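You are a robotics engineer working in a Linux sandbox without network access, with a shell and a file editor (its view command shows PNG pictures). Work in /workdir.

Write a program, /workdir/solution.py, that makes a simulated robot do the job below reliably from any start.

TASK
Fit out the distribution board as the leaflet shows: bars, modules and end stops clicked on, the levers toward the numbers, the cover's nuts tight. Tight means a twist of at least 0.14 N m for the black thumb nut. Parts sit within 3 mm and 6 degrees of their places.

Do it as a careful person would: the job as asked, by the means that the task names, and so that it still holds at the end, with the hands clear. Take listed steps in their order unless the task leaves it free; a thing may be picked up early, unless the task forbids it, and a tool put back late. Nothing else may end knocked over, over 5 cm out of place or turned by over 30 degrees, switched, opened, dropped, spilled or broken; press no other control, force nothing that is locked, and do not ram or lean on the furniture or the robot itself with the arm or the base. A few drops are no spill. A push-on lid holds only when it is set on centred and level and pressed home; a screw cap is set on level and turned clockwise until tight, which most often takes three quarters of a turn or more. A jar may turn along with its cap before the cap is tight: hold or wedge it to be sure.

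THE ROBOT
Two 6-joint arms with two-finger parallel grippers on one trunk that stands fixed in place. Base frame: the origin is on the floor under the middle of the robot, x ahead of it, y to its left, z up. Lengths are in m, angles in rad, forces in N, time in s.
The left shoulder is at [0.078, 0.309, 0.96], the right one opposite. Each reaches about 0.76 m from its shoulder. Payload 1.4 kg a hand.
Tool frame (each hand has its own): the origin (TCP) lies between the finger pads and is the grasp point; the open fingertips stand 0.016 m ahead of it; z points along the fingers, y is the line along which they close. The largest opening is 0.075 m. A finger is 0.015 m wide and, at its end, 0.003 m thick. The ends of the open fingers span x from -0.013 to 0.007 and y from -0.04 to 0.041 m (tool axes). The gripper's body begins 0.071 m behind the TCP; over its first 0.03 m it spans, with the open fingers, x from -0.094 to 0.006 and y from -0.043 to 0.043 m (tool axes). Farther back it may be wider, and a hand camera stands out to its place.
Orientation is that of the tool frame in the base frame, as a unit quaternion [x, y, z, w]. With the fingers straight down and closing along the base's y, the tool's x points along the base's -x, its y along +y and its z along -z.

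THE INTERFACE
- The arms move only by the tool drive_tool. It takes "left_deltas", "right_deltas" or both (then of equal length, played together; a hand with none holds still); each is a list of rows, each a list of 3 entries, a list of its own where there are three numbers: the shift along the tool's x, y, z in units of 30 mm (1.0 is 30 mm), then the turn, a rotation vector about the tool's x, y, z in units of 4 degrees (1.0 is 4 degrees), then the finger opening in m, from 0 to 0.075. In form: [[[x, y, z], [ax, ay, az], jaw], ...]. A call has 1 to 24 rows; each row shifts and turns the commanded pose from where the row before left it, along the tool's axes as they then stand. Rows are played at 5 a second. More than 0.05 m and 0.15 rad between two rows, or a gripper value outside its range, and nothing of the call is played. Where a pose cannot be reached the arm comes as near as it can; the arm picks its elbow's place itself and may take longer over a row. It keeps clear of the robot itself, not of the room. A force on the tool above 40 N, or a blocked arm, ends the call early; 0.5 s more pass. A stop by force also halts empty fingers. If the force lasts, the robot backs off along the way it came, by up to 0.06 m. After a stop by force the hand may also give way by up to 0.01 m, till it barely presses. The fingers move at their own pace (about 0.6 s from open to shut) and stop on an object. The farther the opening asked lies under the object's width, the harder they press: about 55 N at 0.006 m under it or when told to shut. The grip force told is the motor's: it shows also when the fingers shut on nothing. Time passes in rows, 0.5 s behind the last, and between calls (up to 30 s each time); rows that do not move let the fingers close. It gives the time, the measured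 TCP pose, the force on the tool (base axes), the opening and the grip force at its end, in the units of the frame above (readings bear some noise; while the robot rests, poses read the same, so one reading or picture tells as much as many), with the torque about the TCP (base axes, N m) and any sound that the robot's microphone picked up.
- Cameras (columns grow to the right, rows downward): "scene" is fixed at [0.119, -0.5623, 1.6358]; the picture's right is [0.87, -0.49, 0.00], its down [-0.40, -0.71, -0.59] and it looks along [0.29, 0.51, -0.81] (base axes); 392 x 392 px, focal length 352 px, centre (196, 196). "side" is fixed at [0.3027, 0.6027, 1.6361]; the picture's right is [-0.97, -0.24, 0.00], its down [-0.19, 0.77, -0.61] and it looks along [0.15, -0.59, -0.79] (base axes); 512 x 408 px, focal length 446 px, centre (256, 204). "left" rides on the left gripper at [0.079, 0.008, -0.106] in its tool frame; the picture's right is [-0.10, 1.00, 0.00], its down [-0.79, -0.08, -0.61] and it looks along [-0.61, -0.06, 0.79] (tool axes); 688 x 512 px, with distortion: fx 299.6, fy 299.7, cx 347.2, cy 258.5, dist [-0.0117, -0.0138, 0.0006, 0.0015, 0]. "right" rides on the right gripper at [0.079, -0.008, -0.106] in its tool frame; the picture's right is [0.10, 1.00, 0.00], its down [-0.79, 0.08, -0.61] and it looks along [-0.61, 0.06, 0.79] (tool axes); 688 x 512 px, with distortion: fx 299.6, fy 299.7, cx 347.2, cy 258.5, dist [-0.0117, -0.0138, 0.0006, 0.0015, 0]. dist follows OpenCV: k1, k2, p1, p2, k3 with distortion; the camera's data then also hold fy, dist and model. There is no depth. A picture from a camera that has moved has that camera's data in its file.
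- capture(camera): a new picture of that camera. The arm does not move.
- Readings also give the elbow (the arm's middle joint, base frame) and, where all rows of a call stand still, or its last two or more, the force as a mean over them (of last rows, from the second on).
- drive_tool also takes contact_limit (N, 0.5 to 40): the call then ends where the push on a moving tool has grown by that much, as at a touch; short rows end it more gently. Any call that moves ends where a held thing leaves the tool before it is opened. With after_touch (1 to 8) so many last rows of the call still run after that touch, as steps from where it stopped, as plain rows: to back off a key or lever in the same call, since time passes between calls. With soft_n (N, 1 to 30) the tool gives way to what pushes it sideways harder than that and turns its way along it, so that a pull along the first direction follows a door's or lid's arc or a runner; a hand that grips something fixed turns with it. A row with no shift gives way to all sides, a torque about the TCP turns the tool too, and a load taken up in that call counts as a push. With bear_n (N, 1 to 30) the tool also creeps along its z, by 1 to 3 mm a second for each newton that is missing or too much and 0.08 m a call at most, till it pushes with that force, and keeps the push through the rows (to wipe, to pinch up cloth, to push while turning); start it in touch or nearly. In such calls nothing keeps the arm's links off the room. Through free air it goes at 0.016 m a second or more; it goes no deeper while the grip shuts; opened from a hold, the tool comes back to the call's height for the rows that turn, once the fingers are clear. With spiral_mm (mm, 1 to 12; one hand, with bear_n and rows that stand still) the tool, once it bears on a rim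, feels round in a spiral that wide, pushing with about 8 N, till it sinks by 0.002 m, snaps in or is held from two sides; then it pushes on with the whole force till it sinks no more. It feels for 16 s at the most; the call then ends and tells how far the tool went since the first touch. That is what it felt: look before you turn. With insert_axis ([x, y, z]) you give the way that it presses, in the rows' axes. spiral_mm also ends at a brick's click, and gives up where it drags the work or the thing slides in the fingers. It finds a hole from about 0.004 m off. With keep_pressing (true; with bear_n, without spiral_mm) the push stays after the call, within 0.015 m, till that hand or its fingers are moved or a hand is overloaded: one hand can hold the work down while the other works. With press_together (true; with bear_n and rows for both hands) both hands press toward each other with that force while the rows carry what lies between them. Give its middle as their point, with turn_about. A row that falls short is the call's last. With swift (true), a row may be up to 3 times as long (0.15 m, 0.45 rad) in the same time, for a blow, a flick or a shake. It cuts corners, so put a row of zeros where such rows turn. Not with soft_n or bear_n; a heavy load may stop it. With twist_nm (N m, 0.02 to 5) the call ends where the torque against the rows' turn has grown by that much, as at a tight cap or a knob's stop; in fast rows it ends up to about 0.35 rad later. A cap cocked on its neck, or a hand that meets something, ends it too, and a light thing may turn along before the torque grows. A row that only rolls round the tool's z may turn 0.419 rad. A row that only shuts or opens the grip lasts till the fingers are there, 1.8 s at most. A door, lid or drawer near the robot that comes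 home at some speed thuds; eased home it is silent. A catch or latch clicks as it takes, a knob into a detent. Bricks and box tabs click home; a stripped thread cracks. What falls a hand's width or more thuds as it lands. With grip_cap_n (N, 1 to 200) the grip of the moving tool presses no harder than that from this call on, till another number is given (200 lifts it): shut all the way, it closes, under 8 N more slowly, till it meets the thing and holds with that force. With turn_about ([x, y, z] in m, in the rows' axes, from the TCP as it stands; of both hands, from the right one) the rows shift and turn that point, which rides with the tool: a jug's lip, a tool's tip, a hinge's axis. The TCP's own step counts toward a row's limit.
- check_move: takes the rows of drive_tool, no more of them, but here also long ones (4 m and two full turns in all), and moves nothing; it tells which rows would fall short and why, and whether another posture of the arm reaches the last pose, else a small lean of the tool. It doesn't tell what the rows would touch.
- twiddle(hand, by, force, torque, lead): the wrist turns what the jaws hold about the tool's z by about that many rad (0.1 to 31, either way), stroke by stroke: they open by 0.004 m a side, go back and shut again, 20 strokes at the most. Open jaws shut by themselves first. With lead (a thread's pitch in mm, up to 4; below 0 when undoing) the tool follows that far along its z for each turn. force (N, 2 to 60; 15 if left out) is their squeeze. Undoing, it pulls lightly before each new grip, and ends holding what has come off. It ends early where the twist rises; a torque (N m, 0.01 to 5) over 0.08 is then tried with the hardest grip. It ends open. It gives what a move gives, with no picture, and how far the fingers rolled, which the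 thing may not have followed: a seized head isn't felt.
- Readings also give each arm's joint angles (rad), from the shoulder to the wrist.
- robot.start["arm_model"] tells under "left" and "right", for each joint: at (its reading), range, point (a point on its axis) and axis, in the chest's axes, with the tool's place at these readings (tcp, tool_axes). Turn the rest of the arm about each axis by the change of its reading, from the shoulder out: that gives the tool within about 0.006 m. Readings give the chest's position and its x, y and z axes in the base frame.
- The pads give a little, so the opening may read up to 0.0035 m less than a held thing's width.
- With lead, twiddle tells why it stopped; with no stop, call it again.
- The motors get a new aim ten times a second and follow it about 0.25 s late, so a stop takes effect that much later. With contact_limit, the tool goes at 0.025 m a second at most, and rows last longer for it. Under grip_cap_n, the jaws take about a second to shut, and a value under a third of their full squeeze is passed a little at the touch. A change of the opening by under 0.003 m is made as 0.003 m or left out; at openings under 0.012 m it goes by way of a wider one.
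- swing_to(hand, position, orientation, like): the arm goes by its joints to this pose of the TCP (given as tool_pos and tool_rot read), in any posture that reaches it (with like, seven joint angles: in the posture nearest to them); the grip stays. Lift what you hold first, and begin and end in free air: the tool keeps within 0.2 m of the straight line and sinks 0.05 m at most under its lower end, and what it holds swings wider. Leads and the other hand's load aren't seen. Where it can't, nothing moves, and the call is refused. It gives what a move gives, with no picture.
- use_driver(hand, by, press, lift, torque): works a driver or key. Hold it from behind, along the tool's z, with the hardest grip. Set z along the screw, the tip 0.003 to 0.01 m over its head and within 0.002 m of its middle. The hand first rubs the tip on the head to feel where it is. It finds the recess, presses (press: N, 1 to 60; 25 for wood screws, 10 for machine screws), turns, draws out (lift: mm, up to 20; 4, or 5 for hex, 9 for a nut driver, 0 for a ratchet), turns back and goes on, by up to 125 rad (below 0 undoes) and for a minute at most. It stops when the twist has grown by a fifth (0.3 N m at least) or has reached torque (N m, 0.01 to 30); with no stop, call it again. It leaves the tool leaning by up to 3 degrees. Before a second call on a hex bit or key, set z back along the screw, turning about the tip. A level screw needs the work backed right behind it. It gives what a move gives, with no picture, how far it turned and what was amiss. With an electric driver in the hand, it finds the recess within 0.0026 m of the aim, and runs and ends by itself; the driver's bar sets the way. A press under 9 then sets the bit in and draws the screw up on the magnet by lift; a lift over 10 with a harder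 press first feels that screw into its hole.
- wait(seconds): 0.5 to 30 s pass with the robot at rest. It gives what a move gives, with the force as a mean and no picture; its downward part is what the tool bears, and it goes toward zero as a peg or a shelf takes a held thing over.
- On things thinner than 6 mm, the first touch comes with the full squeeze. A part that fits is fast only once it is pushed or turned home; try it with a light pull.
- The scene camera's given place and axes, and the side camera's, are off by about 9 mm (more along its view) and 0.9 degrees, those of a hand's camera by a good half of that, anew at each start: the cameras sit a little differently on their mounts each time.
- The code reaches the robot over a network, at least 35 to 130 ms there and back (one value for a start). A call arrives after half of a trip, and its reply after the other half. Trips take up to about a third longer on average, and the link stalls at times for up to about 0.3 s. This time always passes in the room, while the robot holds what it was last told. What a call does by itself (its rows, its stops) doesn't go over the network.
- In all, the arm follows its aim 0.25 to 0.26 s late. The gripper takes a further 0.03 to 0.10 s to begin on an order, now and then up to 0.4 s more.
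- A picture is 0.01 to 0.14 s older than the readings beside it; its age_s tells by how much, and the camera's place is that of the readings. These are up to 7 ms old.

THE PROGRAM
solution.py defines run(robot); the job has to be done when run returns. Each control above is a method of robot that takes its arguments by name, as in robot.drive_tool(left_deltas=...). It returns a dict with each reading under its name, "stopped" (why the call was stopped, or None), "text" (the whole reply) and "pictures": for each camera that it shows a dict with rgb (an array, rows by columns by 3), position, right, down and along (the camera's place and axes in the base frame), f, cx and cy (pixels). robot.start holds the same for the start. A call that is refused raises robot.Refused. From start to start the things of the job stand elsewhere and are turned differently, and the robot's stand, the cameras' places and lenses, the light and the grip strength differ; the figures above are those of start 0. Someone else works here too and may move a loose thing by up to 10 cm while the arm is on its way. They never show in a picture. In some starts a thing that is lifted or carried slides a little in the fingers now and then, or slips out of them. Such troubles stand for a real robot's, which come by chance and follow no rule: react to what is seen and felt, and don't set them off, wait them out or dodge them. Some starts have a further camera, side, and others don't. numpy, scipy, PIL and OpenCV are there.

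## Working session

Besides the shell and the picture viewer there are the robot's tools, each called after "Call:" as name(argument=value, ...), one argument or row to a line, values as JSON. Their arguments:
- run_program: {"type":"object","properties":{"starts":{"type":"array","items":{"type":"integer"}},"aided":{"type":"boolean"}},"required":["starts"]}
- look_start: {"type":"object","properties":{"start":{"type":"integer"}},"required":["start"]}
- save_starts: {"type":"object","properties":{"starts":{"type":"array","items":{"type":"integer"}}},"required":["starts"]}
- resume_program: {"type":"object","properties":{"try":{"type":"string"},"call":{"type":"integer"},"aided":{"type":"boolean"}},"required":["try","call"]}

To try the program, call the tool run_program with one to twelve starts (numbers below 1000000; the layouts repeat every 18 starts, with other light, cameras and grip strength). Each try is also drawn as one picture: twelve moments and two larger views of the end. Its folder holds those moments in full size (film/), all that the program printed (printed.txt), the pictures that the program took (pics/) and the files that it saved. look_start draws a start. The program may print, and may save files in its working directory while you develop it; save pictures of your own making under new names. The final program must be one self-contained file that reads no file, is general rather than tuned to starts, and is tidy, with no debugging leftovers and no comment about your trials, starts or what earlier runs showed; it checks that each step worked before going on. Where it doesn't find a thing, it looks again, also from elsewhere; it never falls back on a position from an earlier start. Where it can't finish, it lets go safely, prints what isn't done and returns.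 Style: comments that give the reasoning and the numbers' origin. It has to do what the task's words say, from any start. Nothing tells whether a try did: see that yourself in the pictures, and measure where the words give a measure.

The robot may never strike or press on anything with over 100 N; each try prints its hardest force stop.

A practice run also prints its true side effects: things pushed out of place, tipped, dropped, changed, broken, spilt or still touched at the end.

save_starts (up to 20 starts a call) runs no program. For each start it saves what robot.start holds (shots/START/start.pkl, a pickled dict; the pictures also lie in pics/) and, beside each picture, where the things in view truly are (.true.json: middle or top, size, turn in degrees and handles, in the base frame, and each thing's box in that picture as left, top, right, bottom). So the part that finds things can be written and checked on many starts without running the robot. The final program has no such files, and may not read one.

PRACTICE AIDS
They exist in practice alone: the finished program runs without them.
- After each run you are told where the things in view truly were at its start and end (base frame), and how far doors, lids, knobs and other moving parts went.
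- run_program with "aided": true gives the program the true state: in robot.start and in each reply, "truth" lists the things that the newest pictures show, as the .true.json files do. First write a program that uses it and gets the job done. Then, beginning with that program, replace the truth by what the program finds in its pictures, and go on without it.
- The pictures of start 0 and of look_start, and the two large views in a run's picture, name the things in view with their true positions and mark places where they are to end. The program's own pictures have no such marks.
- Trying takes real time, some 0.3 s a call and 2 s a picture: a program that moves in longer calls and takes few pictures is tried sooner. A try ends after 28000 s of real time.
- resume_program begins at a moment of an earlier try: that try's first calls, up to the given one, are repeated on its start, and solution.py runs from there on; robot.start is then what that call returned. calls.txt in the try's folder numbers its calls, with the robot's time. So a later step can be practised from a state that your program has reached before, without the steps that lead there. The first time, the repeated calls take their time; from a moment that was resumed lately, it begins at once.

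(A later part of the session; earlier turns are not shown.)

```bash
cd /workdir; cat src/d_vision.py; cat tmp/sub.py; cat dev/st.sh; cat tmp/e1.py; cat tmp/sd.txt | head -80
```

```text
# ---------------------------------------------------------------------------
# Fitting shapes to the edges of a picture
# ---------------------------------------------------------------------------
# Steps of log colour are split into brightness and two hues. Shadows and wood
# grain change mostly the brightness, so the hues count for more.
TO_FEATURES = np.array([[1 / 3, 1 / 3, 1 / 3], [1.6, -1.6, 0], [0.8, 0.8, -1.6]])
DARK = 14.0  # grey levels added before taking logarithms, about the grain of a dark patch


class View:
    """A picture with the camera's lens and its believed pose."""

    def __init__(self, picture, T):
        self.rgb = np.asarray(picture["rgb"])
        self.smooth = cv2.GaussianBlur(self.rgb.astype(np.float32), (0, 0), 0.7)
        self.f = np.array([picture["f"], picture.get("fy", picture["f"])], float)
        # The given centre counts from the picture's corner, pixel indices from the first pixel's middle.
        self.centre = np.array([picture["cx"], picture["cy"]], float) - 0.5
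        self.k = np.array(picture.get("dist", np.zeros(5)), float)
        self.size = np.array(self.rgb.shape[1::-1])
        self.T = T
        self.hand = []  # bodies that ride with the camera
        self.chances = None

    def distort(self, xy):
        x, y, k = xy[..., 0], xy[..., 1], self.k
        r2 = np.minimum(x * x + y * y, 4.0)
        s = 1 + r2 * (k[0] + r2 * (k[1] + r2 * k[4]))
        return np.stack([x * s + 2 * k[2] * x * y + k[3] * (r2 + 2 * x * x),
                         y * s + k[2] * (r2 + 2 * y * y) + 2 * k[3] * x * y], -1)

    def project(self, P):
        Q = (P - self.T[:3, 3]) @ self.T[:3, :3]
        return self.distort(Q[..., :2] / np.maximum(Q[..., 2:], 1e-3)) * self.f + self.centre

    def rays(self, uv):
        goal = (np.asarray(uv, float) - self.centre) / self.f
        xy = goal.copy()
        for _ in range(5):
            xy += goal - self.distort(xy)
        d = np.concatenate([xy, np.ones(xy.shape[:-1] + (1,))], -1) @ self.T[:3, :3].T
        return d / np.linalg.norm(d, axis=-1, keepdims=True)

    def inside(self, uv, border=3):
        return ((uv >= border) & (uv <= self.size - 1 - border)).all(-1)

    def sample(self, uv, image=None):
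        uv = np.asarray(uv, np.float32)
        return cv2.remap(self.smooth if image is None else image, uv[..., 0], uv[..., 1], cv2.INTER_LINEAR,
                         borderMode=cv2.BORDER_REPLICATE)


class Edges:
    """The samples of some bodies' edges that should show in a view, with the colour step expected at each."""

    def __init__(self, view, bodies, others, table, limit=450):
        P = np.vstack([apply(b.T, b.shape.points) for b in bodies])
        tangent = np.vstack([b.shape.tangents @ b.T[:3, :3].T for b in bodies])
        self.index = np.arange(len(P))
        eye = view.T[:3, 3]
        ray = P - eye
        reach = np.linalg.norm(ray, axis=1)
        ray /= reach[:, None]
        side = np.cross(ray, tangent)
        sine = np.linalg.norm(side, axis=1)
        keep = np.nonzero(view.inside(view.project(P), 5) & (sine > 0.25) & (ray @ view.T[:3, 2] > 0.3))[0]
        if len(keep) > 4 * limit:
            keep = keep[np.random.default_rng(0).permutation(len(keep))[:4 * limit]]
        P, tangent, ray, reach, side = P[keep], tangent[keep], ray[keep], reach[keep], side[keep] / sine[keep, None]
        n = len(P)
        # Look half a pixel to either side of each sample.
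        both = np.vstack([ray - side * 0.5 / view.f[0], ray + side * 0.5 / view.f[0]])
        dist, paint, normal, owner = cast(list(bodies) + list(others) + view.hand, eye, both, table)
        dist, paint, owner = dist.reshape(2, n), paint.reshape(2, n), owner.reshape(2, n)
        normal = normal.reshape(2, n, 3)
        slack = 1.0 * MM + 0.006 * reach
        mine = (owner >= 0) & (owner < len(bodies)) & (np.abs(dist - reach) < slack)
        visible = mine.any(0) & (dist.min(0) > reach - slack) & (paint != PAINT["unknown"]).all(0)
        # Light comes mostly from above, so tops are brighter than sides.
        shade = 0.68 + 0.32 * (normal @ table[:3, 2])
        look = np.log(PALETTE[paint] * shade[..., None] + DARK) @ TO_FEATURES.T
        step = look[1] - look[0]
        same = paint[0] == paint[1]
        corner = (np.einsum("ij,ij->i", normal[0], normal[1]) < 0.6) | (np.abs(dist[0] - dist[1]) > 3 * slack)
        size = np.linalg.norm(step, axis=1)
        # Where only the lighting tells two faces apart, or one is shiny, either may be the brighter.
        shiny = np.isin(paint, [PAINT["rail"], PAINT["steel"]]).any(0) & (paint != PAINT["slot"]).all(0)
        # The same goes for an outline against the room beyond the table.
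        room = ((owner < 0) & (dist > reach + 0.35)).any(0)
        self.unsigned = (size < 0.2) | shiny & (np.linalg.norm(step[:, 1:], axis=1) < 0.3) | room
        step[self.unsigned] = (0.15, 0, 0)
        chosen = np.nonzero(visible & (~same | corner & (paint[0] != PAINT["finger"])))[0]
        if len(chosen) > limit:
            chosen = chosen[np.random.default_rng(0).permutation(len(chosen))[:limit]]
        self.index, self.unsigned, self.step = keep[chosen], self.unsigned[chosen], step[chosen]
        self.P, self.side, self.tangent = P[chosen], side[chosen], tangent[chosen]
        self.paint = paint[:, chosen]
        self.size = np.linalg.norm(self.step, axis=1)
        self.weight = np.where((same[chosen] | self.unsigned) & ~room[chosen], 0.4, 1.0)

    def __len__(self):
        return len(self.P)

    def in_picture(self, view, P):
        """Pixels of the samples, the edges' normals there and pixels per metre across them."""
        uv = view.project(P)
        along = view.project(P + 1e-4 * self.tangent) - uv
        along /= np.linalg.norm(along, axis=1, keepdims=True) + 1e-12
        normal = np.stack([-along[:, 1], along[:, 0]], 1)
        gain = np.einsum("ij,ij->i", view.project(P + 1e-4 * self.side) - uv, normal) / 1e-4
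        return uv, normal * np.sign(gain)[:, None], np.abs(gain)

    def strength(self, change):
        """How well measured steps of log colour (samples along the first axis) agree with the expected ones, -1 to 1."""
        shape = (len(self),) + (1,) * (change.ndim - 2)
        direction = (self.step / self.size[:, None]) @ TO_FEATURES
        s = np.einsum("i...k,ik->i...", change, direction.astype(np.float32))
        s = np.where(self.unsigned.reshape(shape), np.abs(s), s)
        return s / (np.abs(s) + (0.06 + 0.22 * self.size).reshape(shape))

    def measure(self, view, P, span):
        """Look across each edge for the step: offsets in pixels, their strengths, and the pixels per metre."""
        uv, normal, gain = self.in_picture(view, P)
        offsets = np.arange(-math.ceil(span) - 2, math.ceil(span) + 2.01, 0.5)
        line = uv[:, None] + offsets[:, None] * normal[:, None]
        along = normal[:, None, ::-1] * (1.1, -1.1)
        colour = (view.sample(line) + view.sample(line + along) + view.sample(line - along)) / 3
        logs = np.log(colour + DARK)
        score = self.strength(logs[:, 6:] - logs[:, :-6])
        offsets = offsets[3:-3]
        peak = (score[:, 1:-1] >= score[:, :-2]) & (score[:, 1:-1] > score[:, 2:])
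        k = np.where(peak, score[:, 1:-1] * np.exp(-0.5 * (offsets[1:-1] / (0.8 * span)) ** 2), -1).argmax(1) + 1
        rows = np.arange(len(k))
        found = np.where(peak[rows, k - 1] & view.inside(uv), np.maximum(score[rows, k], 0), 0)
        # Logarithms would pull a blurred edge toward its dark side: place it by the plain colours.
        jump = colour[rows, k + 6] - colour[rows, k]
        slope = np.einsum("ijk,ik->ij", colour[:, 2:] - colour[:, :-2], jump)
        window = k[:, None] + np.arange(0, 5)
        window = np.clip(window + (slope[rows[:, None], window].argmax(1) - 2)[:, None], 0, slope.shape[1] - 1)
        mass = slope[rows[:, None], window]
        mass = np.maximum(mass - 0.9 * np.maximum(mass.min(1, keepdims=True), 0), 0) + 1e-9
        place = (mass * window).sum(1) / mass.sum(1)
        return offsets[0] + 0.5 * (place - 2), found, gain


class Fit:
    """A rigid correction of some bodies: the move, its covariance about the pivot, and how well the edges agree."""

    def __init__(self, twist, pivot, covariance, score, count):
        self.twist, self.move = twist, twisted(np.eye(4), twist, pivot)
        self.covariance, self.score, self.count = covariance, score, count


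def coarse_search(view, edges, pivot, prior):
    """Try moves drawn from the prior, narrowing on the best; gives the twist whose edges agree best."""
    pick = np.random.default_rng(1).permutation(len(edges))[:140]
    few = object.__new__(Edges)
    few.__dict__ = {name: (value if name == "paint" else value[pick]) for name, value in edges.__dict__.items()}
    uv, normal, _ = few.in_picture(view, few.P)
    arm = few.P - pivot
    moves = [np.tile(e, (len(arm), 1)) for e in np.eye(3)] + [np.cross(e, arm) for e in np.eye(3)]
    flow = np.stack([(view.project(few.P + 1e-4 * m) - uv) / 1e-4 for m in moves], -1)
    # Modes of the prior, scaled so that a unit of each moves the picture by one pixel.
    root = np.linalg.cholesky(prior + 1e-14 * np.eye(6))
    _, spread, modes = np.linalg.svd(flow.reshape(-1, 6) @ root / math.sqrt(len(arm)), full_matrices=False)
    basis = root @ modes.T / spread
    if spread[0] < 1.5:
        return np.zeros(6)
    rng = np.random.default_rng(2)
    best = np.zeros((1, 6))
    for width, blur, count in ((1e9, 2.0, 900), (5.0, 1.5, 500), (2.5, 1.0, 300)):
        if width > 1e8 and spread[0] < 5:
            continue
        tries = best[rng.integers(len(best), size=count)]
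        tries[len(best):] += rng.normal(size=(count - len(best), 6)) * np.minimum(1.2 * spread, width)
        tries[:len(best)] = best
        at = uv[:, None] + np.einsum("ijk,nk->inj", flow @ basis, tries)
        low, high = np.clip([at.min((0, 1)) - 8, at.max((0, 1)) + 8], 0, view.size - 2).astype(int)
        logs = np.log(cv2.GaussianBlur(view.smooth[low[1]:high[1] + 2, low[0]:high[0] + 2], (0, 0), blur) + DARK)
        reach = (1.3 * blur + 0.5) * normal[:, None]
        change = view.sample(at - low + reach, logs) - view.sample(at - low - reach, logs)
        score = (few.strength(change) * view.inside(at, 1)).T @ few.weight / few.weight.sum()
        score -= 0.01 * ((tries / spread) ** 2).sum(1)
        best = tries[np.argsort(-score)[:8]]
    return basis @ best[0]


def fit(view, bodies, others, table, pivot, prior, carry=False, start=None, search=None):
    """Move the bodies as one so that their edges match the picture.

    prior is the covariance of the twist about the pivot. The search begins at the twist `start` and is as wide as the
    covariance `search`, if these are given. With carry, the doubt lies in the camera's pose, so the other bodies and
    the table move along.
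    """
    twist = np.zeros(6) if start is None else start
    information = np.linalg.inv(prior + 1e-14 * np.eye(6))
    covariance, score, edges = prior, 0.0, []
    for stage, spans in enumerate(((), (5, 3.5), (2.5, 2, 2))):
        move = twisted(np.eye(4), twist, pivot)
        around = [Body(b.shape, move @ b.T) for b in others] if carry else others
        edges = Edges(view, [Body(b.shape, move @ b.T) for b in bodies], around, move @ table if carry else table)
        if len(edges) < 8:
            return Fit(np.zeros(6), pivot, prior, 0.0, len(edges))
        if stage == 0:
            twist = twist + coarse_search(view, edges, pivot + twist[:3], prior if search is None else search)
        home = apply(inv(move), edges.P)
        for span in spans:
            P = apply(twisted(np.eye(4), twist, pivot), home)
            offset, found, gain = edges.measure(view, P, span)
            J = np.hstack([edges.side, np.cross(P - pivot - twist[:3], edges.side)]) * gain[:, None]
            step = np.zeros(6)
            for _ in range(4):
                # Errors of 0.6 px, shared by neighbouring samples, so that many count as at most 60.
                w = edges.weight * found ** 2 / (1 + ((offset - J @ step) / (0.3 * span)) ** 2) ** 2
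                w *= 2.5 / 0.6 ** 2 * min(1.0, 60 / max(w.sum() * 2.5, 1))
                covariance = np.linalg.inv(J.T @ (J * w[:, None]) + information)
                step = covariance @ (J.T @ (w * offset) - information @ twist)
            twist = twist + step
            agree = np.minimum(found / 0.5, 1) * np.exp(-0.5 * ((offset - J @ step) / 0.9) ** 2)
            score = float(agree @ edges.weight / edges.weight.sum())
    return Fit(twist, pivot, covariance, score, len(edges))


def spread(shift, turn, about=None, pivot=None):
    """Covariance of a twist about the pivot, from standard deviations (mm, degrees) of one about another point."""
    S = np.diag(np.concatenate([np.broadcast_to(shift, 3) * MM, np.broadcast_to(turn, 3) * DEG]) ** 2)
    return S if about is None else moved_covariance(S, about, pivot)


def moved_covariance(S, about, pivot):
    A = np.eye(6)
    A[:3, 3:] = -skew(pivot - about)
    return A @ S @ A.T


# ---------------------------------------------------------------------------
# Colours
# ---------------------------------------------------------------------------
# Each family: its paints, and the mean and spread of log(red/green), log(green/blue) and log brightness,
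# once the picture is balanced on the wood.
FAMILIES = {
    "wood": (("wood", "stand"), (0.28, 0.45, 4.75), (0.06, 0.09, 0.35)),
    "white": (("plastic", "paper", "rail", "steel"), (0.06, 0.09, 5.2), (0.07, 0.1, 0.4)),
    "grey": (("grey", "tab", "rib", "slot"), (0.0, -0.01, 4.6), (0.06, 0.08, 0.3)),
    "black": (("black", "charcoal", "hole", "finger"), (0.05, 0.05, 3.75), (0.12, 0.14, 0.38)),
    "red": (("red", "orange"), (1.0, 0.12, 4.5), (0.3, 0.15, 0.4)),
    "yellow": (("yellow",), (0.2, 1.0, 4.7), (0.1, 0.25, 0.5)),
    "brass": (("brass",), (0.1, 0.6, 5.2), (0.1, 0.25, 0.5)),
    "blue": (("blue",), (-0.42, -0.5, 4.6), (0.18, 0.2, 0.5)),
    "green": (("green",), (-0.7, 0.5, 4.5), (0.28, 0.2, 0.5)),
    "copper": (("copper",), (0.64, 0.7, 4.35), (0.14, 0.2, 0.45)),
}
FAMILY = np.array([next((k for k, f in enumerate(FAMILIES.values()) if paint in f[0]), -1) for paint in COLOURS])
WOOD, WHITE, GREY, BLACK, RED, YELLOW, BRASS, BLUE, GREEN, COPPER = range(10)


def colour_chances(view):
    """For each family, a picture of how well (0 to 255) each pixel suits it."""
    if view.chances is None:
        logs = np.log(view.smooth + 6)
        look = np.dstack([logs[..., 0] - logs[..., 1], logs[..., 1] - logs[..., 2], logs.mean(2)])
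        _, wood, width = FAMILIES["wood"]
        few = np.ascontiguousarray(look[::4, ::4])
        wooden = (np.abs(few - wood) < (0.18, 0.22, 1.2)).all(2)
        if wooden.sum() > 300:
            usual = np.median(few[wooden], 0)
            # The light falls unevenly: the wood round about tells how bright it is at each place.
            share = cv2.GaussianBlur(wooden.astype(np.float32), (0, 0), 7)
            light = cv2.GaussianBlur((few[..., 2] - usual[2]) * wooden, (0, 0), 7) / (share + 0.03)
            look += (wood - usual).astype(np.float32)
            look[..., 2] -= 0.8 * cv2.resize(light, tuple(view.size.tolist()))
        chances = np.array([(1 + (((look - np.float32(mean)) / np.float32(width)) ** 2).sum(2) / 12) ** -7.5
                            * np.float32(2e-3 / np.prod(width)) for _, mean, width in FAMILIES.values()])
        chances[BRASS] *= 0.1
        chances /= chances.sum(0) + 1e-4
        # Brass mirrors its surroundings, and blur washes the colour out of narrow strips.
        chances[BRASS] += chances[YELLOW] + 0.65 * chances[[WOOD, WHITE, GREY, COPPER]].sum(0)
        for family in (BLUE, GREEN):
            chances[family] = cv2.dilate(chances[family], np.ones((3, 3), np.uint8))
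        # White, grey and black differ only in brightness, which shade and sheen confuse.
        white, grey, black = chances[[WHITE, GREY, BLACK]]
        chances[[WHITE, GREY, BLACK]] = white + 0.7 * grey, grey + 0.5 * white + 0.3 * black, black + 0.6 * grey + 0.12 * white
        view.chances = (255 * chances).astype(np.uint8)
    return view.chances


def colour_match(view, body, others):
    """How well the colours in the body's outline agree with its paints (0 to 1), and how much of it shows (0 to 1)."""
    uv = view.project(apply(body.T, body.shape.corners))
    low, high = np.clip([uv.min(0), uv.max(0)], -200, view.size + 200)
    step = max(1.0, math.sqrt(max(np.prod(high - low), 1) / 1200))
    uv = np.mgrid[low[0]:high[0]:step, low[1]:high[1]:step].reshape(2, -1).T
    if len(uv) == 0 or (body.middle() - view.T[:3, 3]) @ view.T[:3, 2] < 0.02:
        return 0.0, 0.0
    rays = view.rays(uv)
    alone = cast([body], view.T[:3, 3], rays, TABLE)[3] == 0
    uv, rays = uv[alone & view.inside(uv)], rays[alone & view.inside(uv)]
    _, paint, normal, owner = cast([body] + list(others) + view.hand, view.T[:3, 3], rays, TABLE)
    uv, family = np.round(uv[owner == 0]).astype(int), FAMILY[paint[owner == 0]]
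    if len(uv) == 0:
        return 0.0, 0.0
    # A small patch of colour tells as much as a larger white face: weigh each family by the root of its area.
    weight = 1 / np.sqrt(np.bincount(family)[family])
    chances = colour_chances(view)[:, uv[:, 1], uv[:, 0]]
    # Against the light, a white or grey side may look black.
    shaded = (normal[owner == 0, 2] < 0.7) * np.select([family == WHITE, family == GREY], [0.5, 0.8])
    suits = np.maximum(chances[family, np.arange(len(uv))], shaded * chances[BLACK])
    return float(suits @ weight / weight.sum() / 255), len(uv) / alone.sum()
def sub(f,a,b,n=1):
    f='/workdir/'+f; s=open(f).read(); assert a in s,(f,a); open(f,'w').write(s.replace(a,b) if n==0 else s.replace(a,b,n))
for d in /workdir/runs/$1*; do echo "$(basename $d): $(grep '=====' $d/log.txt | tail -1) | $(grep -E 'GAVE|END|wall|Error|Watchdog$' $d/log.txt | grep -v 'if not' | tr '\n' ' ' | cut -c1-200)"; done
exec(open('dev/head.txt').read())
sc,views,viewer=after_drop('050_start118',298); t=drop_thing(sc,'leakage breaker',np.array([.6,-.3])); kind=t.kind
for v in views: sc.anchor(v)
taken=sc.things+sc.fixtures[1:]+[sc.base]
table=TableMap(views,sc.base.T,sc.table_low,sc.table_high,taken)
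for k,rest in enumerate(kind.rests+kind.tumbles):
    for s,T in table.candidates(kind,rest,3,taken):
        th,sc_=sc.try_pose(views,kind,T); print(k,'%.2f'%s,th.middle(),'%4.0f'%(heading(th.T)/DEG),'%.2f'%sc_)
T=pose((.495,-.335,TABLE_Z),rz(0))
ims=[]
for a in range(0,360,20):
    th,s=sc.try_pose(views,kind,pose((.495,-.335,TABLE_Z),rz(a*DEG))); 
    if s>1.0: print(a,th.middle(),heading(th.T)/DEG,s); best=th if s>1.2 else th
ims=[overlay(v,[best],sc.others(best),TABLE,size=(340,340)) for v in sc.best_views(views,best,8)]
cv2.imwrite('tmp/a.png',grid(ims,4))
034 rt0 REAL 200 thumb nut       [0.49 0.09] h124 v 0.04 vz 0.19 w 0.3 moved 345 z  7  1.48
047 102 REAL 38 blue bar        [0.47 0.35] h114 v 0.16 vz 0.03 w 0.6 moved  88 z  6  1.80
047 102 REAL 482 blue breaker    [ 0.55 -0.24] h119 v 0.00 vz 0.04 w 0.0 moved  14 z 38  1.56
047 102 REAL 510 blue breaker    [ 0.53 -0.23] h116 v 0.00 vz 0.04 w 0.0 moved  20 z 38  1.36
047 105 REAL 274 main switch     [0.32 0.14] h 96 v 0.03 vz 0.15 w 0.1 moved  11 z 38  1.68
047 107 REAL 287 yellow breaker  [0.44 0.09] h193 v 0.18 vz -0.02 w 0.2 moved nan znan 
047 109 REAL 721 green breaker   [0.51 0.21] h130 v 0.00 vz 0.09 w 0.0 moved  31 z 38  1.48
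050 110 emu  45 busbar          [ 0.51 -0.03] h 81 v 0.00 vz 0.03 w 0.0 moved  12 z  7  PROPPED 1.28
050 110 emu  82 busbar          [ 0.53 -0.08] h157 v 0.21 vz -0.00 w 0.1 moved  29 z  8  PROPPED 1.06
050 110 emu  134 blue bar        [0.38 0.22] h145 v 0.11 vz 0.04 w 0.6 moved  17 z  6  1.75
050 110 emu  242 green bar       [ 0.36 -0.13] h137 v 0.05 vz 0.03 w 0.6 moved  71 z  6  1.73
050 110 REAL 272 green bar       [ 0.29 -0.17] h 64 v 0.01 vz 0.05 w 0.1 moved  21 z  6  1.79
050 110 emu  375 cable entry     [0.38 0.37] h122 v 0.00 vz 0.09 w 0.0 moved   7 z 11  1.66
050 110 emu  475 main switch     [0.38 0.15] h182 v 0.05 vz 0.00 w 0.7 moved 141 z 99  PROPPED 1.15
050 111 emu  359 cable entry     [ 0.46 -0.2 ] h 91 v 0.02 vz -0.14 w 0.2 moved  73 z  7  1.24
050 111 emu  608 leakage breaker [ 0.55 -0.23] h188 v 0.11 vz 0.02 w 0.6 moved nan znan 
050 112 emu  41 blue bar        [0.35 0.03] h158 v 0.03 vz 0.02 w 0.7 moved  80 z  6  1.57
050 112 emu  83 blue bar        [0.37 0.01] h116 v 0.01 vz -0.01 w 0.7 moved  34 z  6  1.71
050 112 emu  186 green bar       [ 0.54 -0.16] h 95 v 0.01 vz -0.09 w 0.0 moved  14 z 29  PROPPED 1.24
050 112 emu  360 main switch     [0.45 0.29] h184 v 0.18 vz 0.01 w 0.2 moved 118 z 18  1.76
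050 112 emu  563 blue breaker    [ 0.49 -0.17] h170 v 0.20 vz -0.01 w 0.5 moved 123 z  9  1.80
050 112 emu  730 green breaker   [0.53 0.18] h137 v 0.00 vz 0.10 w 0.0 moved  21 z 38  1.38
050 112 emu  818 end stop        [0.49 0.19] h131 v 0.07 vz 0.00 w 0.7 moved  15 z  5  1.60
050 112 emu  868 end stop        [0.34 0.1 ] h123 v 0.05 vz 0.01 w 0.7 moved   8 z  5  1.63
050 112 emu  902 end stop        [0.34 0.09] h120 v 0.04 vz 0.01 w 0.7 moved  24 z  5  1.67
050 113 emu  76 green bar       [ 0.42 -0.01] h230 v 0.10 vz 0.03 w 0.6 moved 146 z  7  PROPPED 1.24
050 113 emu  320 cable entry     [0.46 0.13] h115 v 0.10 vz 0.00 w 0.6 moved  71 z  7  1.63
050 113 emu  351 cable entry     [0.37 0.11] h131 v 0.05 vz 0.01 w 0.7 moved 103 z  7  1.56
050 113 emu  610 main switch     [0.48 0.04] h135 v 0.01 vz -0.12 w 0.1 moved  10 z 45  PROPPED 1.54
050 113 emu  803 blue breaker    [ 0.54 -0.36] h138 v 0.00 vz 0.10 w 0.0 moved  11 z 38  1.61
050 113 emu  907 red breaker     [0.46 0.08] h207 v 0.20 vz -0.01 w 0.1 moved 137 z  9  1.61
050 113 emu  977 green breaker   [0.46 0.15] h191 v 0.20 vz 0.01 w 0.3 moved  96 z  9  1.76
050 113 emu  1078 end stop        [0.55 0.06] h156 v 0.16 vz 0.04 w 0.6 moved  81 z  5  1.65
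050 113 emu  1287 cover           [ 0.6  -0.05] h185 v 0.07 vz -0.02 w 0.1 moved  72 z 30  1.66
050 113 emu  1371 cover           [0.61 0.02] h130 v 0.03 vz 0.23 w 0.2 moved  47 z 30  1.64
050 113 emu  1659 thumb nut       [ 0.43 -0.3 ] h114 v 0.18 vz -0.00 w 0.0 moved nan znan 
050 114 emu  139 cable entry     [0.46 0.32] h113 v 0.12 vz -0.01 w 0.7 moved  27 z 11  1.61
050 114 emu  224 main switch     [0.62 0.3 ] h144 v 0.13 vz -0.03 w 0.4 moved  43 z 18  1.68
050 114 emu  571 green breaker   [0.47 0.21] h174 v 0.19 vz 0.02 w 0.5 moved  27 z 38  1.40
050 114 emu  620 green breaker   [0.32 0.15] h154 v 0.00 vz 0.09 w 0.0 moved 130 z 89  PROPPED 1.35
050 115 emu  314 leakage breaker [ 0.39 -0.41] h146 v 0.04 vz -0.00 w 0.7 moved  32 z 18  1.68
050 115 emu  362 leakage breaker [ 0.4  -0.35] h183 v 0.09 vz -0.00 w 0.7 moved 457 z100  PROPPED 1.14
050 115 emu  788 yellow breaker  [0.53 0.15] h133 v 0.00 vz 0.09 w 0.0 moved  26 z 38  1.60
050 116 emu  212 cable entry     [0.33 0.04] h127 v 0.07 vz -0.00 w 0.7 moved  12 z 11  1.63
050 116 emu  244 cable entry     [0.33 0.06] h130 v 0.00 vz 0.08 w 0.0 moved  19 z 11  1.67
050 116 emu  318 main switch     [0.36 0.47] h114 v 0.00 vz 0.09 w 0.0 moved  12 z 18  1.81
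050 116 emu  349 main switch     [0.34 0.48] h 75 v 0.00 vz 0.04 w 0.0 moved  22 z 18  1.80
050 116 emu  380 main switch     [0.34 0.49] h 72 v 0.00 vz 0.04 w 0.0 moved  33 z 18  1.80
050 116 emu  502 yellow breaker  [0.54 0.16] h143 v 0.01 vz 0.02 w 0.1 moved  22 z 38  1.59
050 116 emu  532 yellow breaker  [0.32 0.08] h139 v 0.01 vz -0.13 w 0.2 moved   7 z 38  1.51
050 116 REAL 598 blue breaker    [0.4  0.25] h 90 v 0.00 vz 0.03 w 0.0 moved   9 z 38  1.61
050 117 emu  41 busbar          [0.32 0.06] h 65 v 0.00 vz -0.09 w 0.0 moved  21 z  3  1.49
050 117 emu  122 green bar       [ 0.43 -0.04] h154 v 0.03 vz 0.04 w 0.6 moved 101 z 18  PROPPED 1.68
050 117 emu  186 green bar       [ 0.42 -0.11] h129 v 0.06 vz -0.00 w 0.6 moved 115 z  6  1.77
050 117 emu  282 cable entry     [0.47 0.23] h114 v 0.07 vz 0.00 w 0.7 moved  82 z  7  1.66
050 117 emu  369 cable entry     [ 0.36 -0.28] h120 v 0.04 vz 0.00 w 0.7 moved  11 z 11  1.70
050 117 REAL 426 main switch     [0.37 0.42] h108 v 0.00 vz 0.09 w 0.0 moved  20 z 18  1.84
050 117 emu  456 main switch     [0.35 0.4 ] h142 v 0.04 vz -0.01 w 0.7 moved  64 z 18  1.68
050 117 emu  502 main switch     [0.42 0.21] h189 v 0.07 vz -0.00 w 0.7 moved  24 z 38  1.63
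050 117 emu  666 blue breaker    [ 0.45 -0.34] h179 v 0.07 vz 0.00 w 0.7 moved  12 z 38  1.64
050 117 emu  810 red breaker     [ 0.49 -0.12] h195 v 0.08 vz -0.00 w 0.0 moved 141 z  9  1.66
050 117 emu  843 red breaker     [ 0.36 -0.18] h113 v 0.00 vz 0.08 w 0.1 moved  34 z  9  1.27
050 117 REAL 877 red breaker     [ 0.36 -0.17] h 57 v 0.00 vz 0.03 w 0.0 moved  29 z  9  1.54
050 117 emu  976 green breaker   [ 0.48 -0.12] h194 v 0.18 vz 0.01 w 0.1 moved nan znan 
050 118 emu  298 leakage breaker [ 0.5  -0.32] h167 v 0.18 vz 0.01 w 0.2 moved  20 z 38  1.24
050 118 emu  502 blue breaker    [ 0.54 -0.31] h155 v 0.00 vz 0.09 w 0.0 moved  27 z 38  1.73
050 118 emu  834 green breaker   [0.35 0.17] h100 v 0.00 vz -0.09 w 0.0 moved 137 z 64  PROPPED 1.23
050 119 emu  120 cable entry     [0.53 0.44] h125 v 0.00 vz 0.08 w 0.0 moved  25 z  7  1.62
050 119 emu  292 leakage breaker [0.32 0.09] h174 v 0.00 vz 0.09 w 0.0 moved  82 z 18  1.67
050 119 emu  421 blue breaker    [0.32 0.09] h 87 v 0.00 vz -0.09 w 0.0 moved  19 z 38  1.55
050 119 emu  542 green breaker   [ 0.45 -0.29] h150 v 0.00 vz 0.09 w 0.0 moved  21 z 38  1.69
050 119 emu  706 end stop        [0.35 0.12] h116 v 0.09 vz 0.00 w 0.7 moved  44 z  5  1.66
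050 119 emu  898 thumb nut       [0.5  0.34] h 69 v 0.03 vz 0.14 w 0.1 moved  18 z  7  1.62
```

```bash
cd /workdir; sed -n 108,150p src/l_plan.py; cat src/f_calibration.py
```

```text
                if cost < np.inf:
                    # A finger that comes down close by a module's nose may land on it.
                    cost += 1 - clearance(hand_at(side, tool, self.width[g] + AMPLE_ROOM), itself, 5 * MM) / (5 * MM)
                    return cost + extra + 0.4 * rise + 3 * self.hidden(hold, shifted(tool, 0.025 * Z), T) ** 2, room
        return np.inf, 0.0

    def hidden(self, hold, tool, T):
        """The share of the thing that others hide from the hand's camera."""
        camera, points = (tool @ self.arm(hold).mount)[:3, 3], self.thing.shape.points
        rays = apply(T, points[::max(1, len(points) // 20)]) - camera
        reach = np.linalg.norm(rays, axis=1)
        near = [other for other in self.obstacles if norm(other.middle() - camera) < other.shape.radius + reach.max()]
        return np.mean(cast(near, camera, rays / reach[:, None], TABLE)[0] < reach - 5 * MM)

    def starts(self):
        """The cost of taking the thing from where it lies with each hold, and the manner: the lean and the jaws' room.

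        The cover lies beyond the reach of an upright hand, but its thin rib lines up with leaning jaws as they shut.
        A thing that is propped up does not need jaws that slant just as it does, either.
        """
        if self.holder:
            return np.where(np.arange(2 * self.count) == (self.arms.index(self.holder) + 1) * self.count - 1, 0.0, np.inf), None
        thing = self.thing
        most = 35 if thing.shape is COVER else 0 if thing.flat else 10
        leans = np.arange(-most, most + 1, 5) * DEG
        cost = self.cost[:, None] + np.hstack([self.reach(thing.T[None], 0.3, 0.04, lean=lean) + abs(lean) for lean in leans])
        room = np.zeros(cost.shape)
        for hold, k in zip(*np.nonzero(np.isfinite(cost))):
            extra, room[hold, k] = self.access(hold, thing.T, leans[k])
            cost[hold, k] += extra
        return cost.min(1), [(leans[k], room[hold, k]) for hold, k in enumerate(cost.argmin(1))]

    def finishes(self, seat):
        """The cost of fitting the thing with each hold, and which of its like poses that is for.

        The bars' holders are so far off that a bar may have to lean a little until it is pressed on.
        """
        leans = (0, 4, -4, 8, -8) if is_bar(self.thing) else (0,)
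        targets = np.array([seat @ turn @ pose(R=ry(lean * DEG)) for turn in self.thing.kind.same for lean in leans])
        cost = self.reach(targets, 1.2, 0.04) + np.tile(np.square(leans) / 25, len(self.thing.kind.same))
        if self.thing.shape is NUT:  # there has to be room to turn it
            cost += np.max([self.reach(targets @ pose(R=rz(angle * DEG)), 1.2, 0.01) for angle in (-30, 30)], 0)
        cost[cost > cost.min(1, keepdims=True) + 1] = np.inf


# ---------------------------------------------------------------------------
# Where the hands truly are. The motors' readings are off by degrees, so a
# Kalman filter learns each arm's errors, and the board's place, from pictures.
# ---------------------------------------------------------------------------
class Calibration:
    # For each arm: joint zeros (6), sag of three joints under the hand's weight (3), the twist of the shoulder (6)
    # and of the tool (6), and a remainder (6) that holds only near the posture in which it was seen.
    ARM_SPREAD = np.concatenate([[0.035] * 6, [0.04, 0.06, 0.08], [4 * MM] * 3, [0.012] * 3, [1.5 * MM] * 3, [0.01] * 3,
                                 [0.7 * MM] * 3, [0.003] * 3])
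    PART = {1: slice(3, 30), -1: slice(30, 57)}
    REMAINDER_REACH = 0.5  # rad of joint travel over which the remainder fades

    def __init__(self):
        # The state begins with the board's x, y and heading: somewhere in front of the robot, facing it.
        self.x = np.concatenate([[0.5], np.zeros(56)])
        self.P = np.diag(np.concatenate([[0.08, 0.15, 0.2], self.ARM_SPREAD, self.ARM_SPREAD]) ** 2)
        self.first_x, self.first_P = self.x.copy(), self.P.copy()
        self.seen_at = {1: np.zeros(6), -1: np.zeros(6)}

    def board(self):
        return pose((self.x[0], self.x[1], TABLE_Z), rz(self.x[2]))

    def zeros(self, side):
        """The usual gap between the motors' readings and the true angles: zeros, and sag at a middling reach."""
        x = self.x[self.PART[side]]
        return x[:6] + np.concatenate([[0], x[6:9] * (0.4, 0.25, 0.03), [0, 0]])

    def fading(self, side, q):
        return math.exp(-0.5 * (norm(q - self.seen_at[side]) / self.REMAINDER_REACH) ** 2)

    def tool(self, side, q, x=None):
        """The true pose of the tool at these motor angles."""
        x = self.x[self.PART[side]] if x is None else x
        T, points, axes = chain(side, q)
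        levers = np.cross(axes[1:4], apply(T, (-0.04, 0, -0.11)) - points[1:4]) @ -Z
        T = forward(side, q + x[:6] + np.concatenate([[0], x[6:9] * levers, [0, 0]]))
        T = twisted(T, x[9:15], shoulder(side)) @ pose(x[15:18], rot(x[18:21]))
        return twisted(T, x[21:] * self.fading(side, q))

    def rough_motors(self, side, T):
        """Motor angles and room for a stack of true poses, good to a few millimetres."""
        stand = twisted(np.eye(4), self.x[self.PART[side]][9:15], shoulder(side))
        return inverse(side, inv(stand) @ T, self.zeros(side))

    def motors(self, side, T):
        """The motor angles that put the tool truly there, and the room left to the limits."""
        aim = T
        for _ in range(4):
            q, room = self.rough_motors(side, aim)
            miss = T @ inv(self.tool(side, q))
            if room < -0.1 or norm(apply(miss, T[:3, 3]) - T[:3, 3]) < 0.02 * MM:
                break
            aim = miss @ aim
        return q, room

    def move_to(self, side, q):
        """Let the remainder fade before a picture from a new posture is used."""
        keep, last = self.fading(side, q), np.arange(57)[self.PART[side]][21:]
        self.x[last] *= keep
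        self.P[last] *= keep
        self.P[:, last] *= keep
        self.P[last, last] += (1 - keep ** 2) * self.ARM_SPREAD[21:] ** 2 + (0.1 * self.ARM_SPREAD[21:]) ** 2
        self.seen_at[side] = q

    def sensitivity(self, side, q, pivot):
        """How the hand twists about the pivot with each unknown."""
        x = self.x[self.PART[side]]
        T = self.tool(side, q)
        H = np.zeros((6, 57))
        H[:, self.PART[side]] = np.array([twist_between(T, self.tool(side, q, x + 1e-6 * e)) for e in np.eye(27)]).T / 1e-6
        H[:3] -= skew(pivot - T[:3, 3]) @ H[3:]
        return H

    def board_sensitivity(self, pivot):
        H = np.zeros((6, 57))
        H[0, 0] = H[1, 1] = H[5, 2] = 1
        H[:3, 2] = cross(Z, pivot - self.board()[:3, 3])
        return H

    def learn(self, H, prior, twist, covariance):
        """Take over what a fit found, which began from the prior H P H' plus the doubt about the thing itself."""
        gain = self.P @ H.T @ np.linalg.inv(prior)
        self.x += gain @ twist
        self.P -= gain @ (prior - covariance) @ gain.T
        self.P = (self.P + self.P.T) / 2

    def refit(self, sightings):
        """Begin afresh from sightings of the board: (side, motor angles, its pose in the tool frame, covariance).

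        While the errors are still degrees, the filter's straight-line updates mislead it; solving for all at once does not.
        """
        remainders = np.r_[24:30, 51:57]
        self.x[remainders] = 0
        for _ in range(4):
            A = np.linalg.inv(self.first_P)
            b = A @ (self.first_x - self.x)
            pivot = self.board()[:3, 3]
            for side, q, seen, covariance in sightings:
                self.seen_at[side] = q
                H = self.board_sensitivity(pivot) - self.sensitivity(side, q, pivot)
                local = H[:, remainders]
                W = np.linalg.inv(covariance + local @ self.first_P[np.ix_(remainders, remainders)] @ local.T)
                H[:, remainders] = 0
                miss = twist_between(self.board(), self.tool(side, q) @ seen)
                A, b = A + H.T @ W @ H, b + H.T @ W @ miss
            self.P = np.linalg.inv(A)
            self.x += self.P @ b

    def fix_board(self):
        """From now on places count from where the board is believed to stand; the doubt passes to the arms."""
        self.P -= self.P[:, :3] @ np.linalg.solve(self.P[:3, :3], self.P[:3])
```

```bash
cd /workdir; bash dev/st.sh 047; cat tmp/fs.py; python tmp/fs.py 047 | head -40; python tmp/fs.py 050 | head -40
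```

```text
047_start100: ===== 19 thumb nut | END t=1852 calls 1084 wall 2978 cpu 218 
047_start101: ===== 19 thumb nut | END t=1646 calls 1024 wall 2780 cpu 215 
047_start102: ===== 11 red breaker | GAVE UP red breaker END t=1364 calls 888 wall 2402 cpu 260 
047_start103: ===== 14 end stop | lib.Watchdog wall 2264 cpu 218 
047_start104: ===== 19 thumb nut | END t=1647 calls 964 wall 2715 cpu 219 
047_start105: ===== 14 end stop | lib.Watchdog wall 2694 cpu 297 
047_start106: ===== 19 thumb nut | END t=1629 calls 969 wall 2655 cpu 194 
047_start107: ===== 6 yellow breaker | GAVE UP yellow breaker END t=651 calls 387 wall 1312 cpu 212 
047_start108: ===== 19 thumb nut | END t=1787 calls 1121 wall 3070 cpu 206 
047_start109: ===== 13 blank module | GAVE UP blank module END t=1414 calls 888 wall 2242 cpu 282 
import re,glob,sys,numpy as np,collections
V=r'\[([^\]]*)\]'
def vec(s): return np.array(s.split(),float)
rows=[]; fits=collections.defaultdict(list)
for run in sorted(glob.glob('runs/0*_start*')):
    if run<'runs/'+sys.argv[1]: continue
    try: L=open(run+'/log.txt').read().split('\n')
    except Exception: continue
    kind=None; cur=None; att=0
    for l in L:
        if l.startswith('PLAN') and ' fi' in l: kind=re.match(r'PLAN ([a-z ]+?) [a-z]{2}[LR]',l).group(1); 
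        if l.startswith('PLAN'): att=0
        m=re.match(r'   (hover|lowered|pressed) off '+V+' turn '+V,l)
        if not m: continue
        if m.group(1)=='hover': cur=dict(run=run,kind=kind,hover=vec(m.group(2)),att=att); rows.append(cur); att+=1
        elif m.group(1)=='lowered': cur['low']=vec(m.group(2)); cur['aim']=vec(re.search(r'aim '+V,l).group(1))
        else: cur['press']=vec(m.group(2)); cur['turn']=vec(m.group(3)); cur['click']=l.endswith('True')
rows=[r for r in rows if 'low' in r]
def group(k): return 'module' if any(w in k for w in('breaker','switch','blank')) else 'bar' if k.endswith(' bar') else k
G=collections.defaultdict(list)
for r in rows: G[group(r['kind'])].append(r)
if __name__=='__main__':
  for g,R in G.items():
    n=sum(r['att']==0 for r in R); print(g,'fits',n,'attempts',len(R),'hist',np.bincount([r['att'] for r in R]))
  R=G['module']+G['end stop']
  for lo,hi in zip([0,1,2,3,4,5],[1,2,3,4,5,20]):
    for high in (0,1):
        S=[r for r in R if lo<=abs(r['low'][0])<hi and (r['low'][2]>2.5)==high and 'press' in r]
        print('x',lo,hi,'high',high,len(S),'clicked',sum(r['click'] for r in S))
  for g in G:
    R=G[g]; P=[(a['low'][:2]-a['aim'],b['low'][:2]-b['aim']) for a,b in zip(R,R[1:]) if b['att']==a['att']+1]
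    if len(P)>3:
        A,B=np.array(P).transpose(1,0,2); print(g,len(P),'slope',(A*B).sum(0)/(A*A).sum(0),'rms',B.std(0).round(1),np.sqrt((B**2).mean(0)).round(1))
  print('down, no click')
  for r in G['module']+G['end stop']:
    if 'press' in r and not r['click'] and r['press'][2]<2: print(r['run'][5:],r['kind'],r['att'],r['low'],r['press'],r['turn'])
bar fits 42 attempts 71 hist [42 10  5  4  4  2  1  1  1  1]
cable entry fits 40 attempts 77 hist [40 13  5  4  4  3  3  1  1  1  1  1]
module fits 160 attempts 203 hist [160  17   9   4   3   2   2   2   1   1   1   1]
end stop fits 24 attempts 82 hist [24  7  6  5  5  5  5  5  5  5  5  5]
busbar fits 10 attempts 10 hist [10]
cover fits 8 attempts 8 hist [8]
thumb nut fits 18 attempts 65 hist [18  8  8  7  7  5  2  2  2  2  2  2]
x 0 1 high 0 158 clicked 133
x 0 1 high 1 25 clicked 7
x 1 2 high 0 41 clicked 27
x 1 2 high 1 15 clicked 3
x 2 3 high 0 3 clicked 3
x 2 3 high 1 17 clicked 0
x 3 4 high 0 1 clicked 1
x 3 4 high 1 15 clicked 0
x 4 5 high 0 0 clicked 0
x 4 5 high 1 3 clicked 0
x 5 20 high 0 1 clicked 0
x 5 20 high 1 5 clicked 0
bar 29 slope [0.44374466 0.4132707 ] rms [1.7 1.4] [2.1 1.4]
cable entry 37 slope [0.61023338 0.87448576] rms [1.6 1.7] [1.7 1.9]
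module 43 slope [0.3268273  0.87854372] rms [2.3 1.4] [2.5 1.7]
end stop 58 slope [0.17167456 0.80309566] rms [1.7 1.7] [1.7 1.7]
thumb nut 47 slope [0.61414039 0.6991773 ] rms [1.4 0.9] [1.8 1.2]
down, no click
047_start100 blue breaker 0 [-0.7  1.2  1.1] [-0.2 -0.2 -0.2] [0.1 0.1 0.1]
047_start101 leakage breaker 0 [ 1.  -1.5 -0.8] [-0.3 -1.6 -0.9] [-0.2 -0.2  0.1]
047_start102 green breaker 7 [-2.1  2.2  7.9] [-1.2  0.9  1.3] [0.5 0.2 0.3]
047_start105 red breaker 0 [-0.8  0.  -0.1] [-0.1 -1.9  1.1] [-0.4  1.8 -0. ]
047_start106 red breaker 0 [-0.6 -1.3  0.5] [ 0.1 -3.4  0.5] [-0.4  0.5 -0. ]
050_start116 red breaker 3 [-0.4  1.6  0.5] [ 0.3 -0.2  0.3] [-0.2  1.9 -0.6]
050_start116 red breaker 2 [-0.6  0.7  0.8] [ 0.8 -1.4  1. ] [-0.1  2.2 -0.9]
050_start116 red breaker 3 [ 6.8 -0.2  1.4] [ 8.1 -1.1  1.1] [ 0.3  0.6 -0.7]
047_start103 end stop 0 [-0.7 -1.   0.1] [-0.8  0.5 -0.6] [ 0.1  0.3 -0.2]
047_start103 end stop 2 [-1.6  0.2  0.1] [-0.8  2.4 -0.3] [ 0.4  0.2 -0.2]
047_start103 end stop 5 [-0.4  0.4  2.7] [-1.2  4.6 -0.2] [0.8 0.3 0. ]
047_start103 end stop 6 [-1.4  0.9  0.1] [-0.4  3.6 -0.2] [ 0.3  0.3 -0.1]
047_start103 end stop 9 [-1.   0.7  2.1] [-1.4  3.7 -0.6] [ 0.7  0.3 -0.2]
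047_start103 end stop 10 [1.6 0.1 4.5] [-1.3  5.6 -0.6] [ 1.   0.2 -0.1]
047_start103 end stop 11 [ 2.  -3.3  4.6] [-1.6  1.5 -0.3] [1.  0.2 0.3]
bar fits 22 attempts 48 hist [22  7  5  4  4  2  1  1  1  1]
cable entry fits 20 attempts 40 hist [20  7  2  2  2  1  1  1  1  1  1  1]
module fits 71 attempts 91 hist [71  5  3  3  2  1  1  1  1  1  1  1]
end stop fits 7 attempts 8 hist [7 1]
busbar fits 4 attempts 4 hist [4]
cover fits 3 attempts 3 hist [3]
thumb nut fits 7 attempts 20 hist [7 2 2 1 1 1 1 1 1 1 1 1]
x 0 1 high 0 57 clicked 55
x 0 1 high 1 9 clicked 4
x 1 2 high 0 11 clicked 11
x 1 2 high 1 6 clicked 1
x 2 3 high 0 3 clicked 3
x 2 3 high 1 4 clicked 0
x 3 4 high 0 1 clicked 1
x 3 4 high 1 2 clicked 0
x 4 5 high 0 0 clicked 0
x 4 5 high 1 1 clicked 0
x 5 20 high 0 1 clicked 0
x 5 20 high 1 4 clicked 0
bar 26 slope [0.53121395 0.58087243] rms [1.7 1.4] [2.2 1.5]
cable entry 20 slope [0.7348526  0.92887958] rms [1.2 1.8] [1.7 2.2]
module 20 slope [0.41911537 0.33187006] rms [2.6 0.6] [3.1 0.7]
thumb nut 13 slope [0.89503457 0.78003766] rms [0.8 0.8] [2.2 1.4]
down, no click
050_start116 red breaker 3 [-0.4  1.6  0.5] [ 0.3 -0.2  0.3] [-0.2  1.9 -0.6]
050_start116 red breaker 2 [-0.6  0.7  0.8] [ 0.8 -1.4  1. ] [-0.1  2.2 -0.9]
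050_start116 red breaker 3 [ 6.8 -0.2  1.4] [ 8.1 -1.1  1.1] [ 0.3  0.6 -0.7]
```

```bash
cd /workdir; for s in 102 107 109; do echo == $s; grep -E '^(DROP|GAVE|WATCH|[a-z ]+: |  missing)' runs/047_start$s/log.txt | cut -c1-140 | uniq -c | head -14; done
```

```text
== 102
      1   missing []
      1 blue bar: the blue bar has slipped from the left hand
      1   missing []
      1 cable entry: the cable entry is not where it was
      1   missing []
      1 cable entry: the fingers do not get round the cable entry
      1 leakage breaker: the fingers do not get round the leakage breaker
      1 blue breaker: the blue breaker has slipped from the right hand
      1   missing []
      1 blue breaker: the blue breaker has slipped from the right hand
      1   missing []
      1 green breaker: the green breaker is not where it was
      2 green breaker: something is in the way of the green breaker
      9 red breaker: something is in the way of the red breaker
== 107
      1   missing []
      1 blue bar: the jaws have missed the busbar
      1 yellow breaker: the yellow breaker has slipped from the left hand
      1   missing ['yellow breaker']
      1   missing []
      1 yellow breaker: the yellow breaker is not where it was
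      1   missing []
      1 yellow breaker: there is no way to bring the yellow breaker to its seat
      1   missing ['yellow breaker']
      1   missing []
      1 GAVE UP yellow breaker
== 109
      1   missing []
      2 cable entry: the cable entry is not where it was
      1   missing []
      1 cable entry: the cable entry is not where it was
      1   missing []
      1 cable entry: the cable entry is not where it was
      1   missing []
      1 cable entry: the cable entry is not where it was
      1   missing []
      1 main switch: the main switch is not where it was
      1   missing []
      1 main switch: the main switch is not where it was
      1   missing []
      1 main switch: the main switch is not where it was
```

```bash
cd /workdir; cat > tmp/hs.py <<'E'
import re,glob,collections,numpy as np
G=collections.defaultdict(list); Lc=collections.defaultdict(list)
for f in sorted(glob.glob('runs/04[79]*/log.txt')+glob.glob('runs/050*/log.txt')):
    for i,l in enumerate(open(f)):
        m=re.match(r'   held (.*) edges ([\d.]+)/0 colours ([\d.]+) shown ([\d.]+).*wide (-?[\d.]+)',l)
        if m: G[m[1].split()[-1]].append((max(float(m[2]),float(m[5])),float(m[3]),f[5:17],i))
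        m=re.match(r'   locate (.*) edges ([\d.]+)/\d+ colours ([\d.]+) shown ([\d.]+)',l)
        if m: Lc[m[1].split()[-1]].append((float(m[2]),float(m[3]),f[5:17],i))
for D in G,Lc:
  for k,v in D.items():
    a=np.array([x[:2] for x in v]); print('%-8s'%k,len(v),'edges',np.percentile(a[:,0],[1,3,10,50]).round(2),'col',np.percentile(a[:,1],[1,3,10,50]).round(2),'sum',np.percentile(a.sum(1),[1,3,10,25,50]).round(2))
  print()
E
python tmp/hs.py
```

```text
bar      251 edges [0.34 0.5  0.6  0.75] col [0.56 0.62 0.71 0.83] sum [1.04 1.18 1.35 1.46 1.56]
entry    179 edges [0.64 0.72 0.78 0.86] col [0.61 0.73 0.81 0.88] sum [1.41 1.54 1.64 1.68 1.73]
switch   117 edges [0.49 0.53 0.61 0.74] col [0.17 0.41 0.59 0.77] sum [0.87 1.08 1.2  1.39 1.48]
breaker  713 edges [0.38 0.49 0.61 0.74] col [0.25 0.35 0.49 0.84] sum [0.85 0.96 1.14 1.41 1.56]
module   50 edges [0.41 0.47 0.61 0.81] col [0.15 0.29 0.48 0.92] sum [0.56 0.75 1.14 1.42 1.72]
stop     173 edges [0.5  0.55 0.65 0.85] col [0.2  0.34 0.55 0.76] sum [0.88 1.03 1.33 1.45 1.56]
busbar   50 edges [0.43 0.51 0.57 0.7 ] col [0.49 0.54 0.58 0.7 ] sum [1.04 1.11 1.19 1.29 1.42]
cover    26 edges [0.66 0.67 0.7  0.75] col [0.58 0.68 0.76 0.9 ] sum [1.33 1.36 1.44 1.57 1.63]
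nut      65 edges [0.79 0.81 0.84 0.94] col [0.34 0.36 0.53 0.73] sum [1.29 1.31 1.43 1.52 1.67]

bar      288 edges [0.28 0.39 0.53 0.76] col [0.39 0.53 0.63 0.83] sum [0.67 1.05 1.18 1.38 1.55]
entry    237 edges [0.03 0.04 0.22 0.82] col [0.   0.   0.6  0.85] sum [0.03 0.05 0.97 1.57 1.67]
switch   207 edges [0.07 0.09 0.18 0.79] col [0.   0.   0.18 0.82] sum [0.09 0.09 0.49 1.23 1.58]
breaker  1026 edges [0.14 0.16 0.27 0.72] col [0.18 0.32 0.47 0.8 ] sum [0.45 0.66 0.9  1.2  1.52]
module   68 edges [0.41 0.6  0.7  0.83] col [0.31 0.41 0.63 0.85] sum [0.75 0.99 1.39 1.53 1.68]
stop     192 edges [0.05 0.4  0.65 0.89] col [0.   0.42 0.58 0.77] sum [0.07 1.06 1.31 1.49 1.62]
busbar   63 edges [0.22 0.27 0.41 0.72] col [0.44 0.48 0.54 0.71] sum [0.66 0.79 1.08 1.32 1.44]
cover    32 edges [0.19 0.25 0.33 0.74] col [0.54 0.61 0.7  0.83] sum [0.74 0.87 1.01 1.41 1.54]
nut      56 edges [0.06 0.26 0.82 0.91] col [0.31 0.35 0.5  0.64] sum [0.4  0.87 1.39 1.48 1.58]
```

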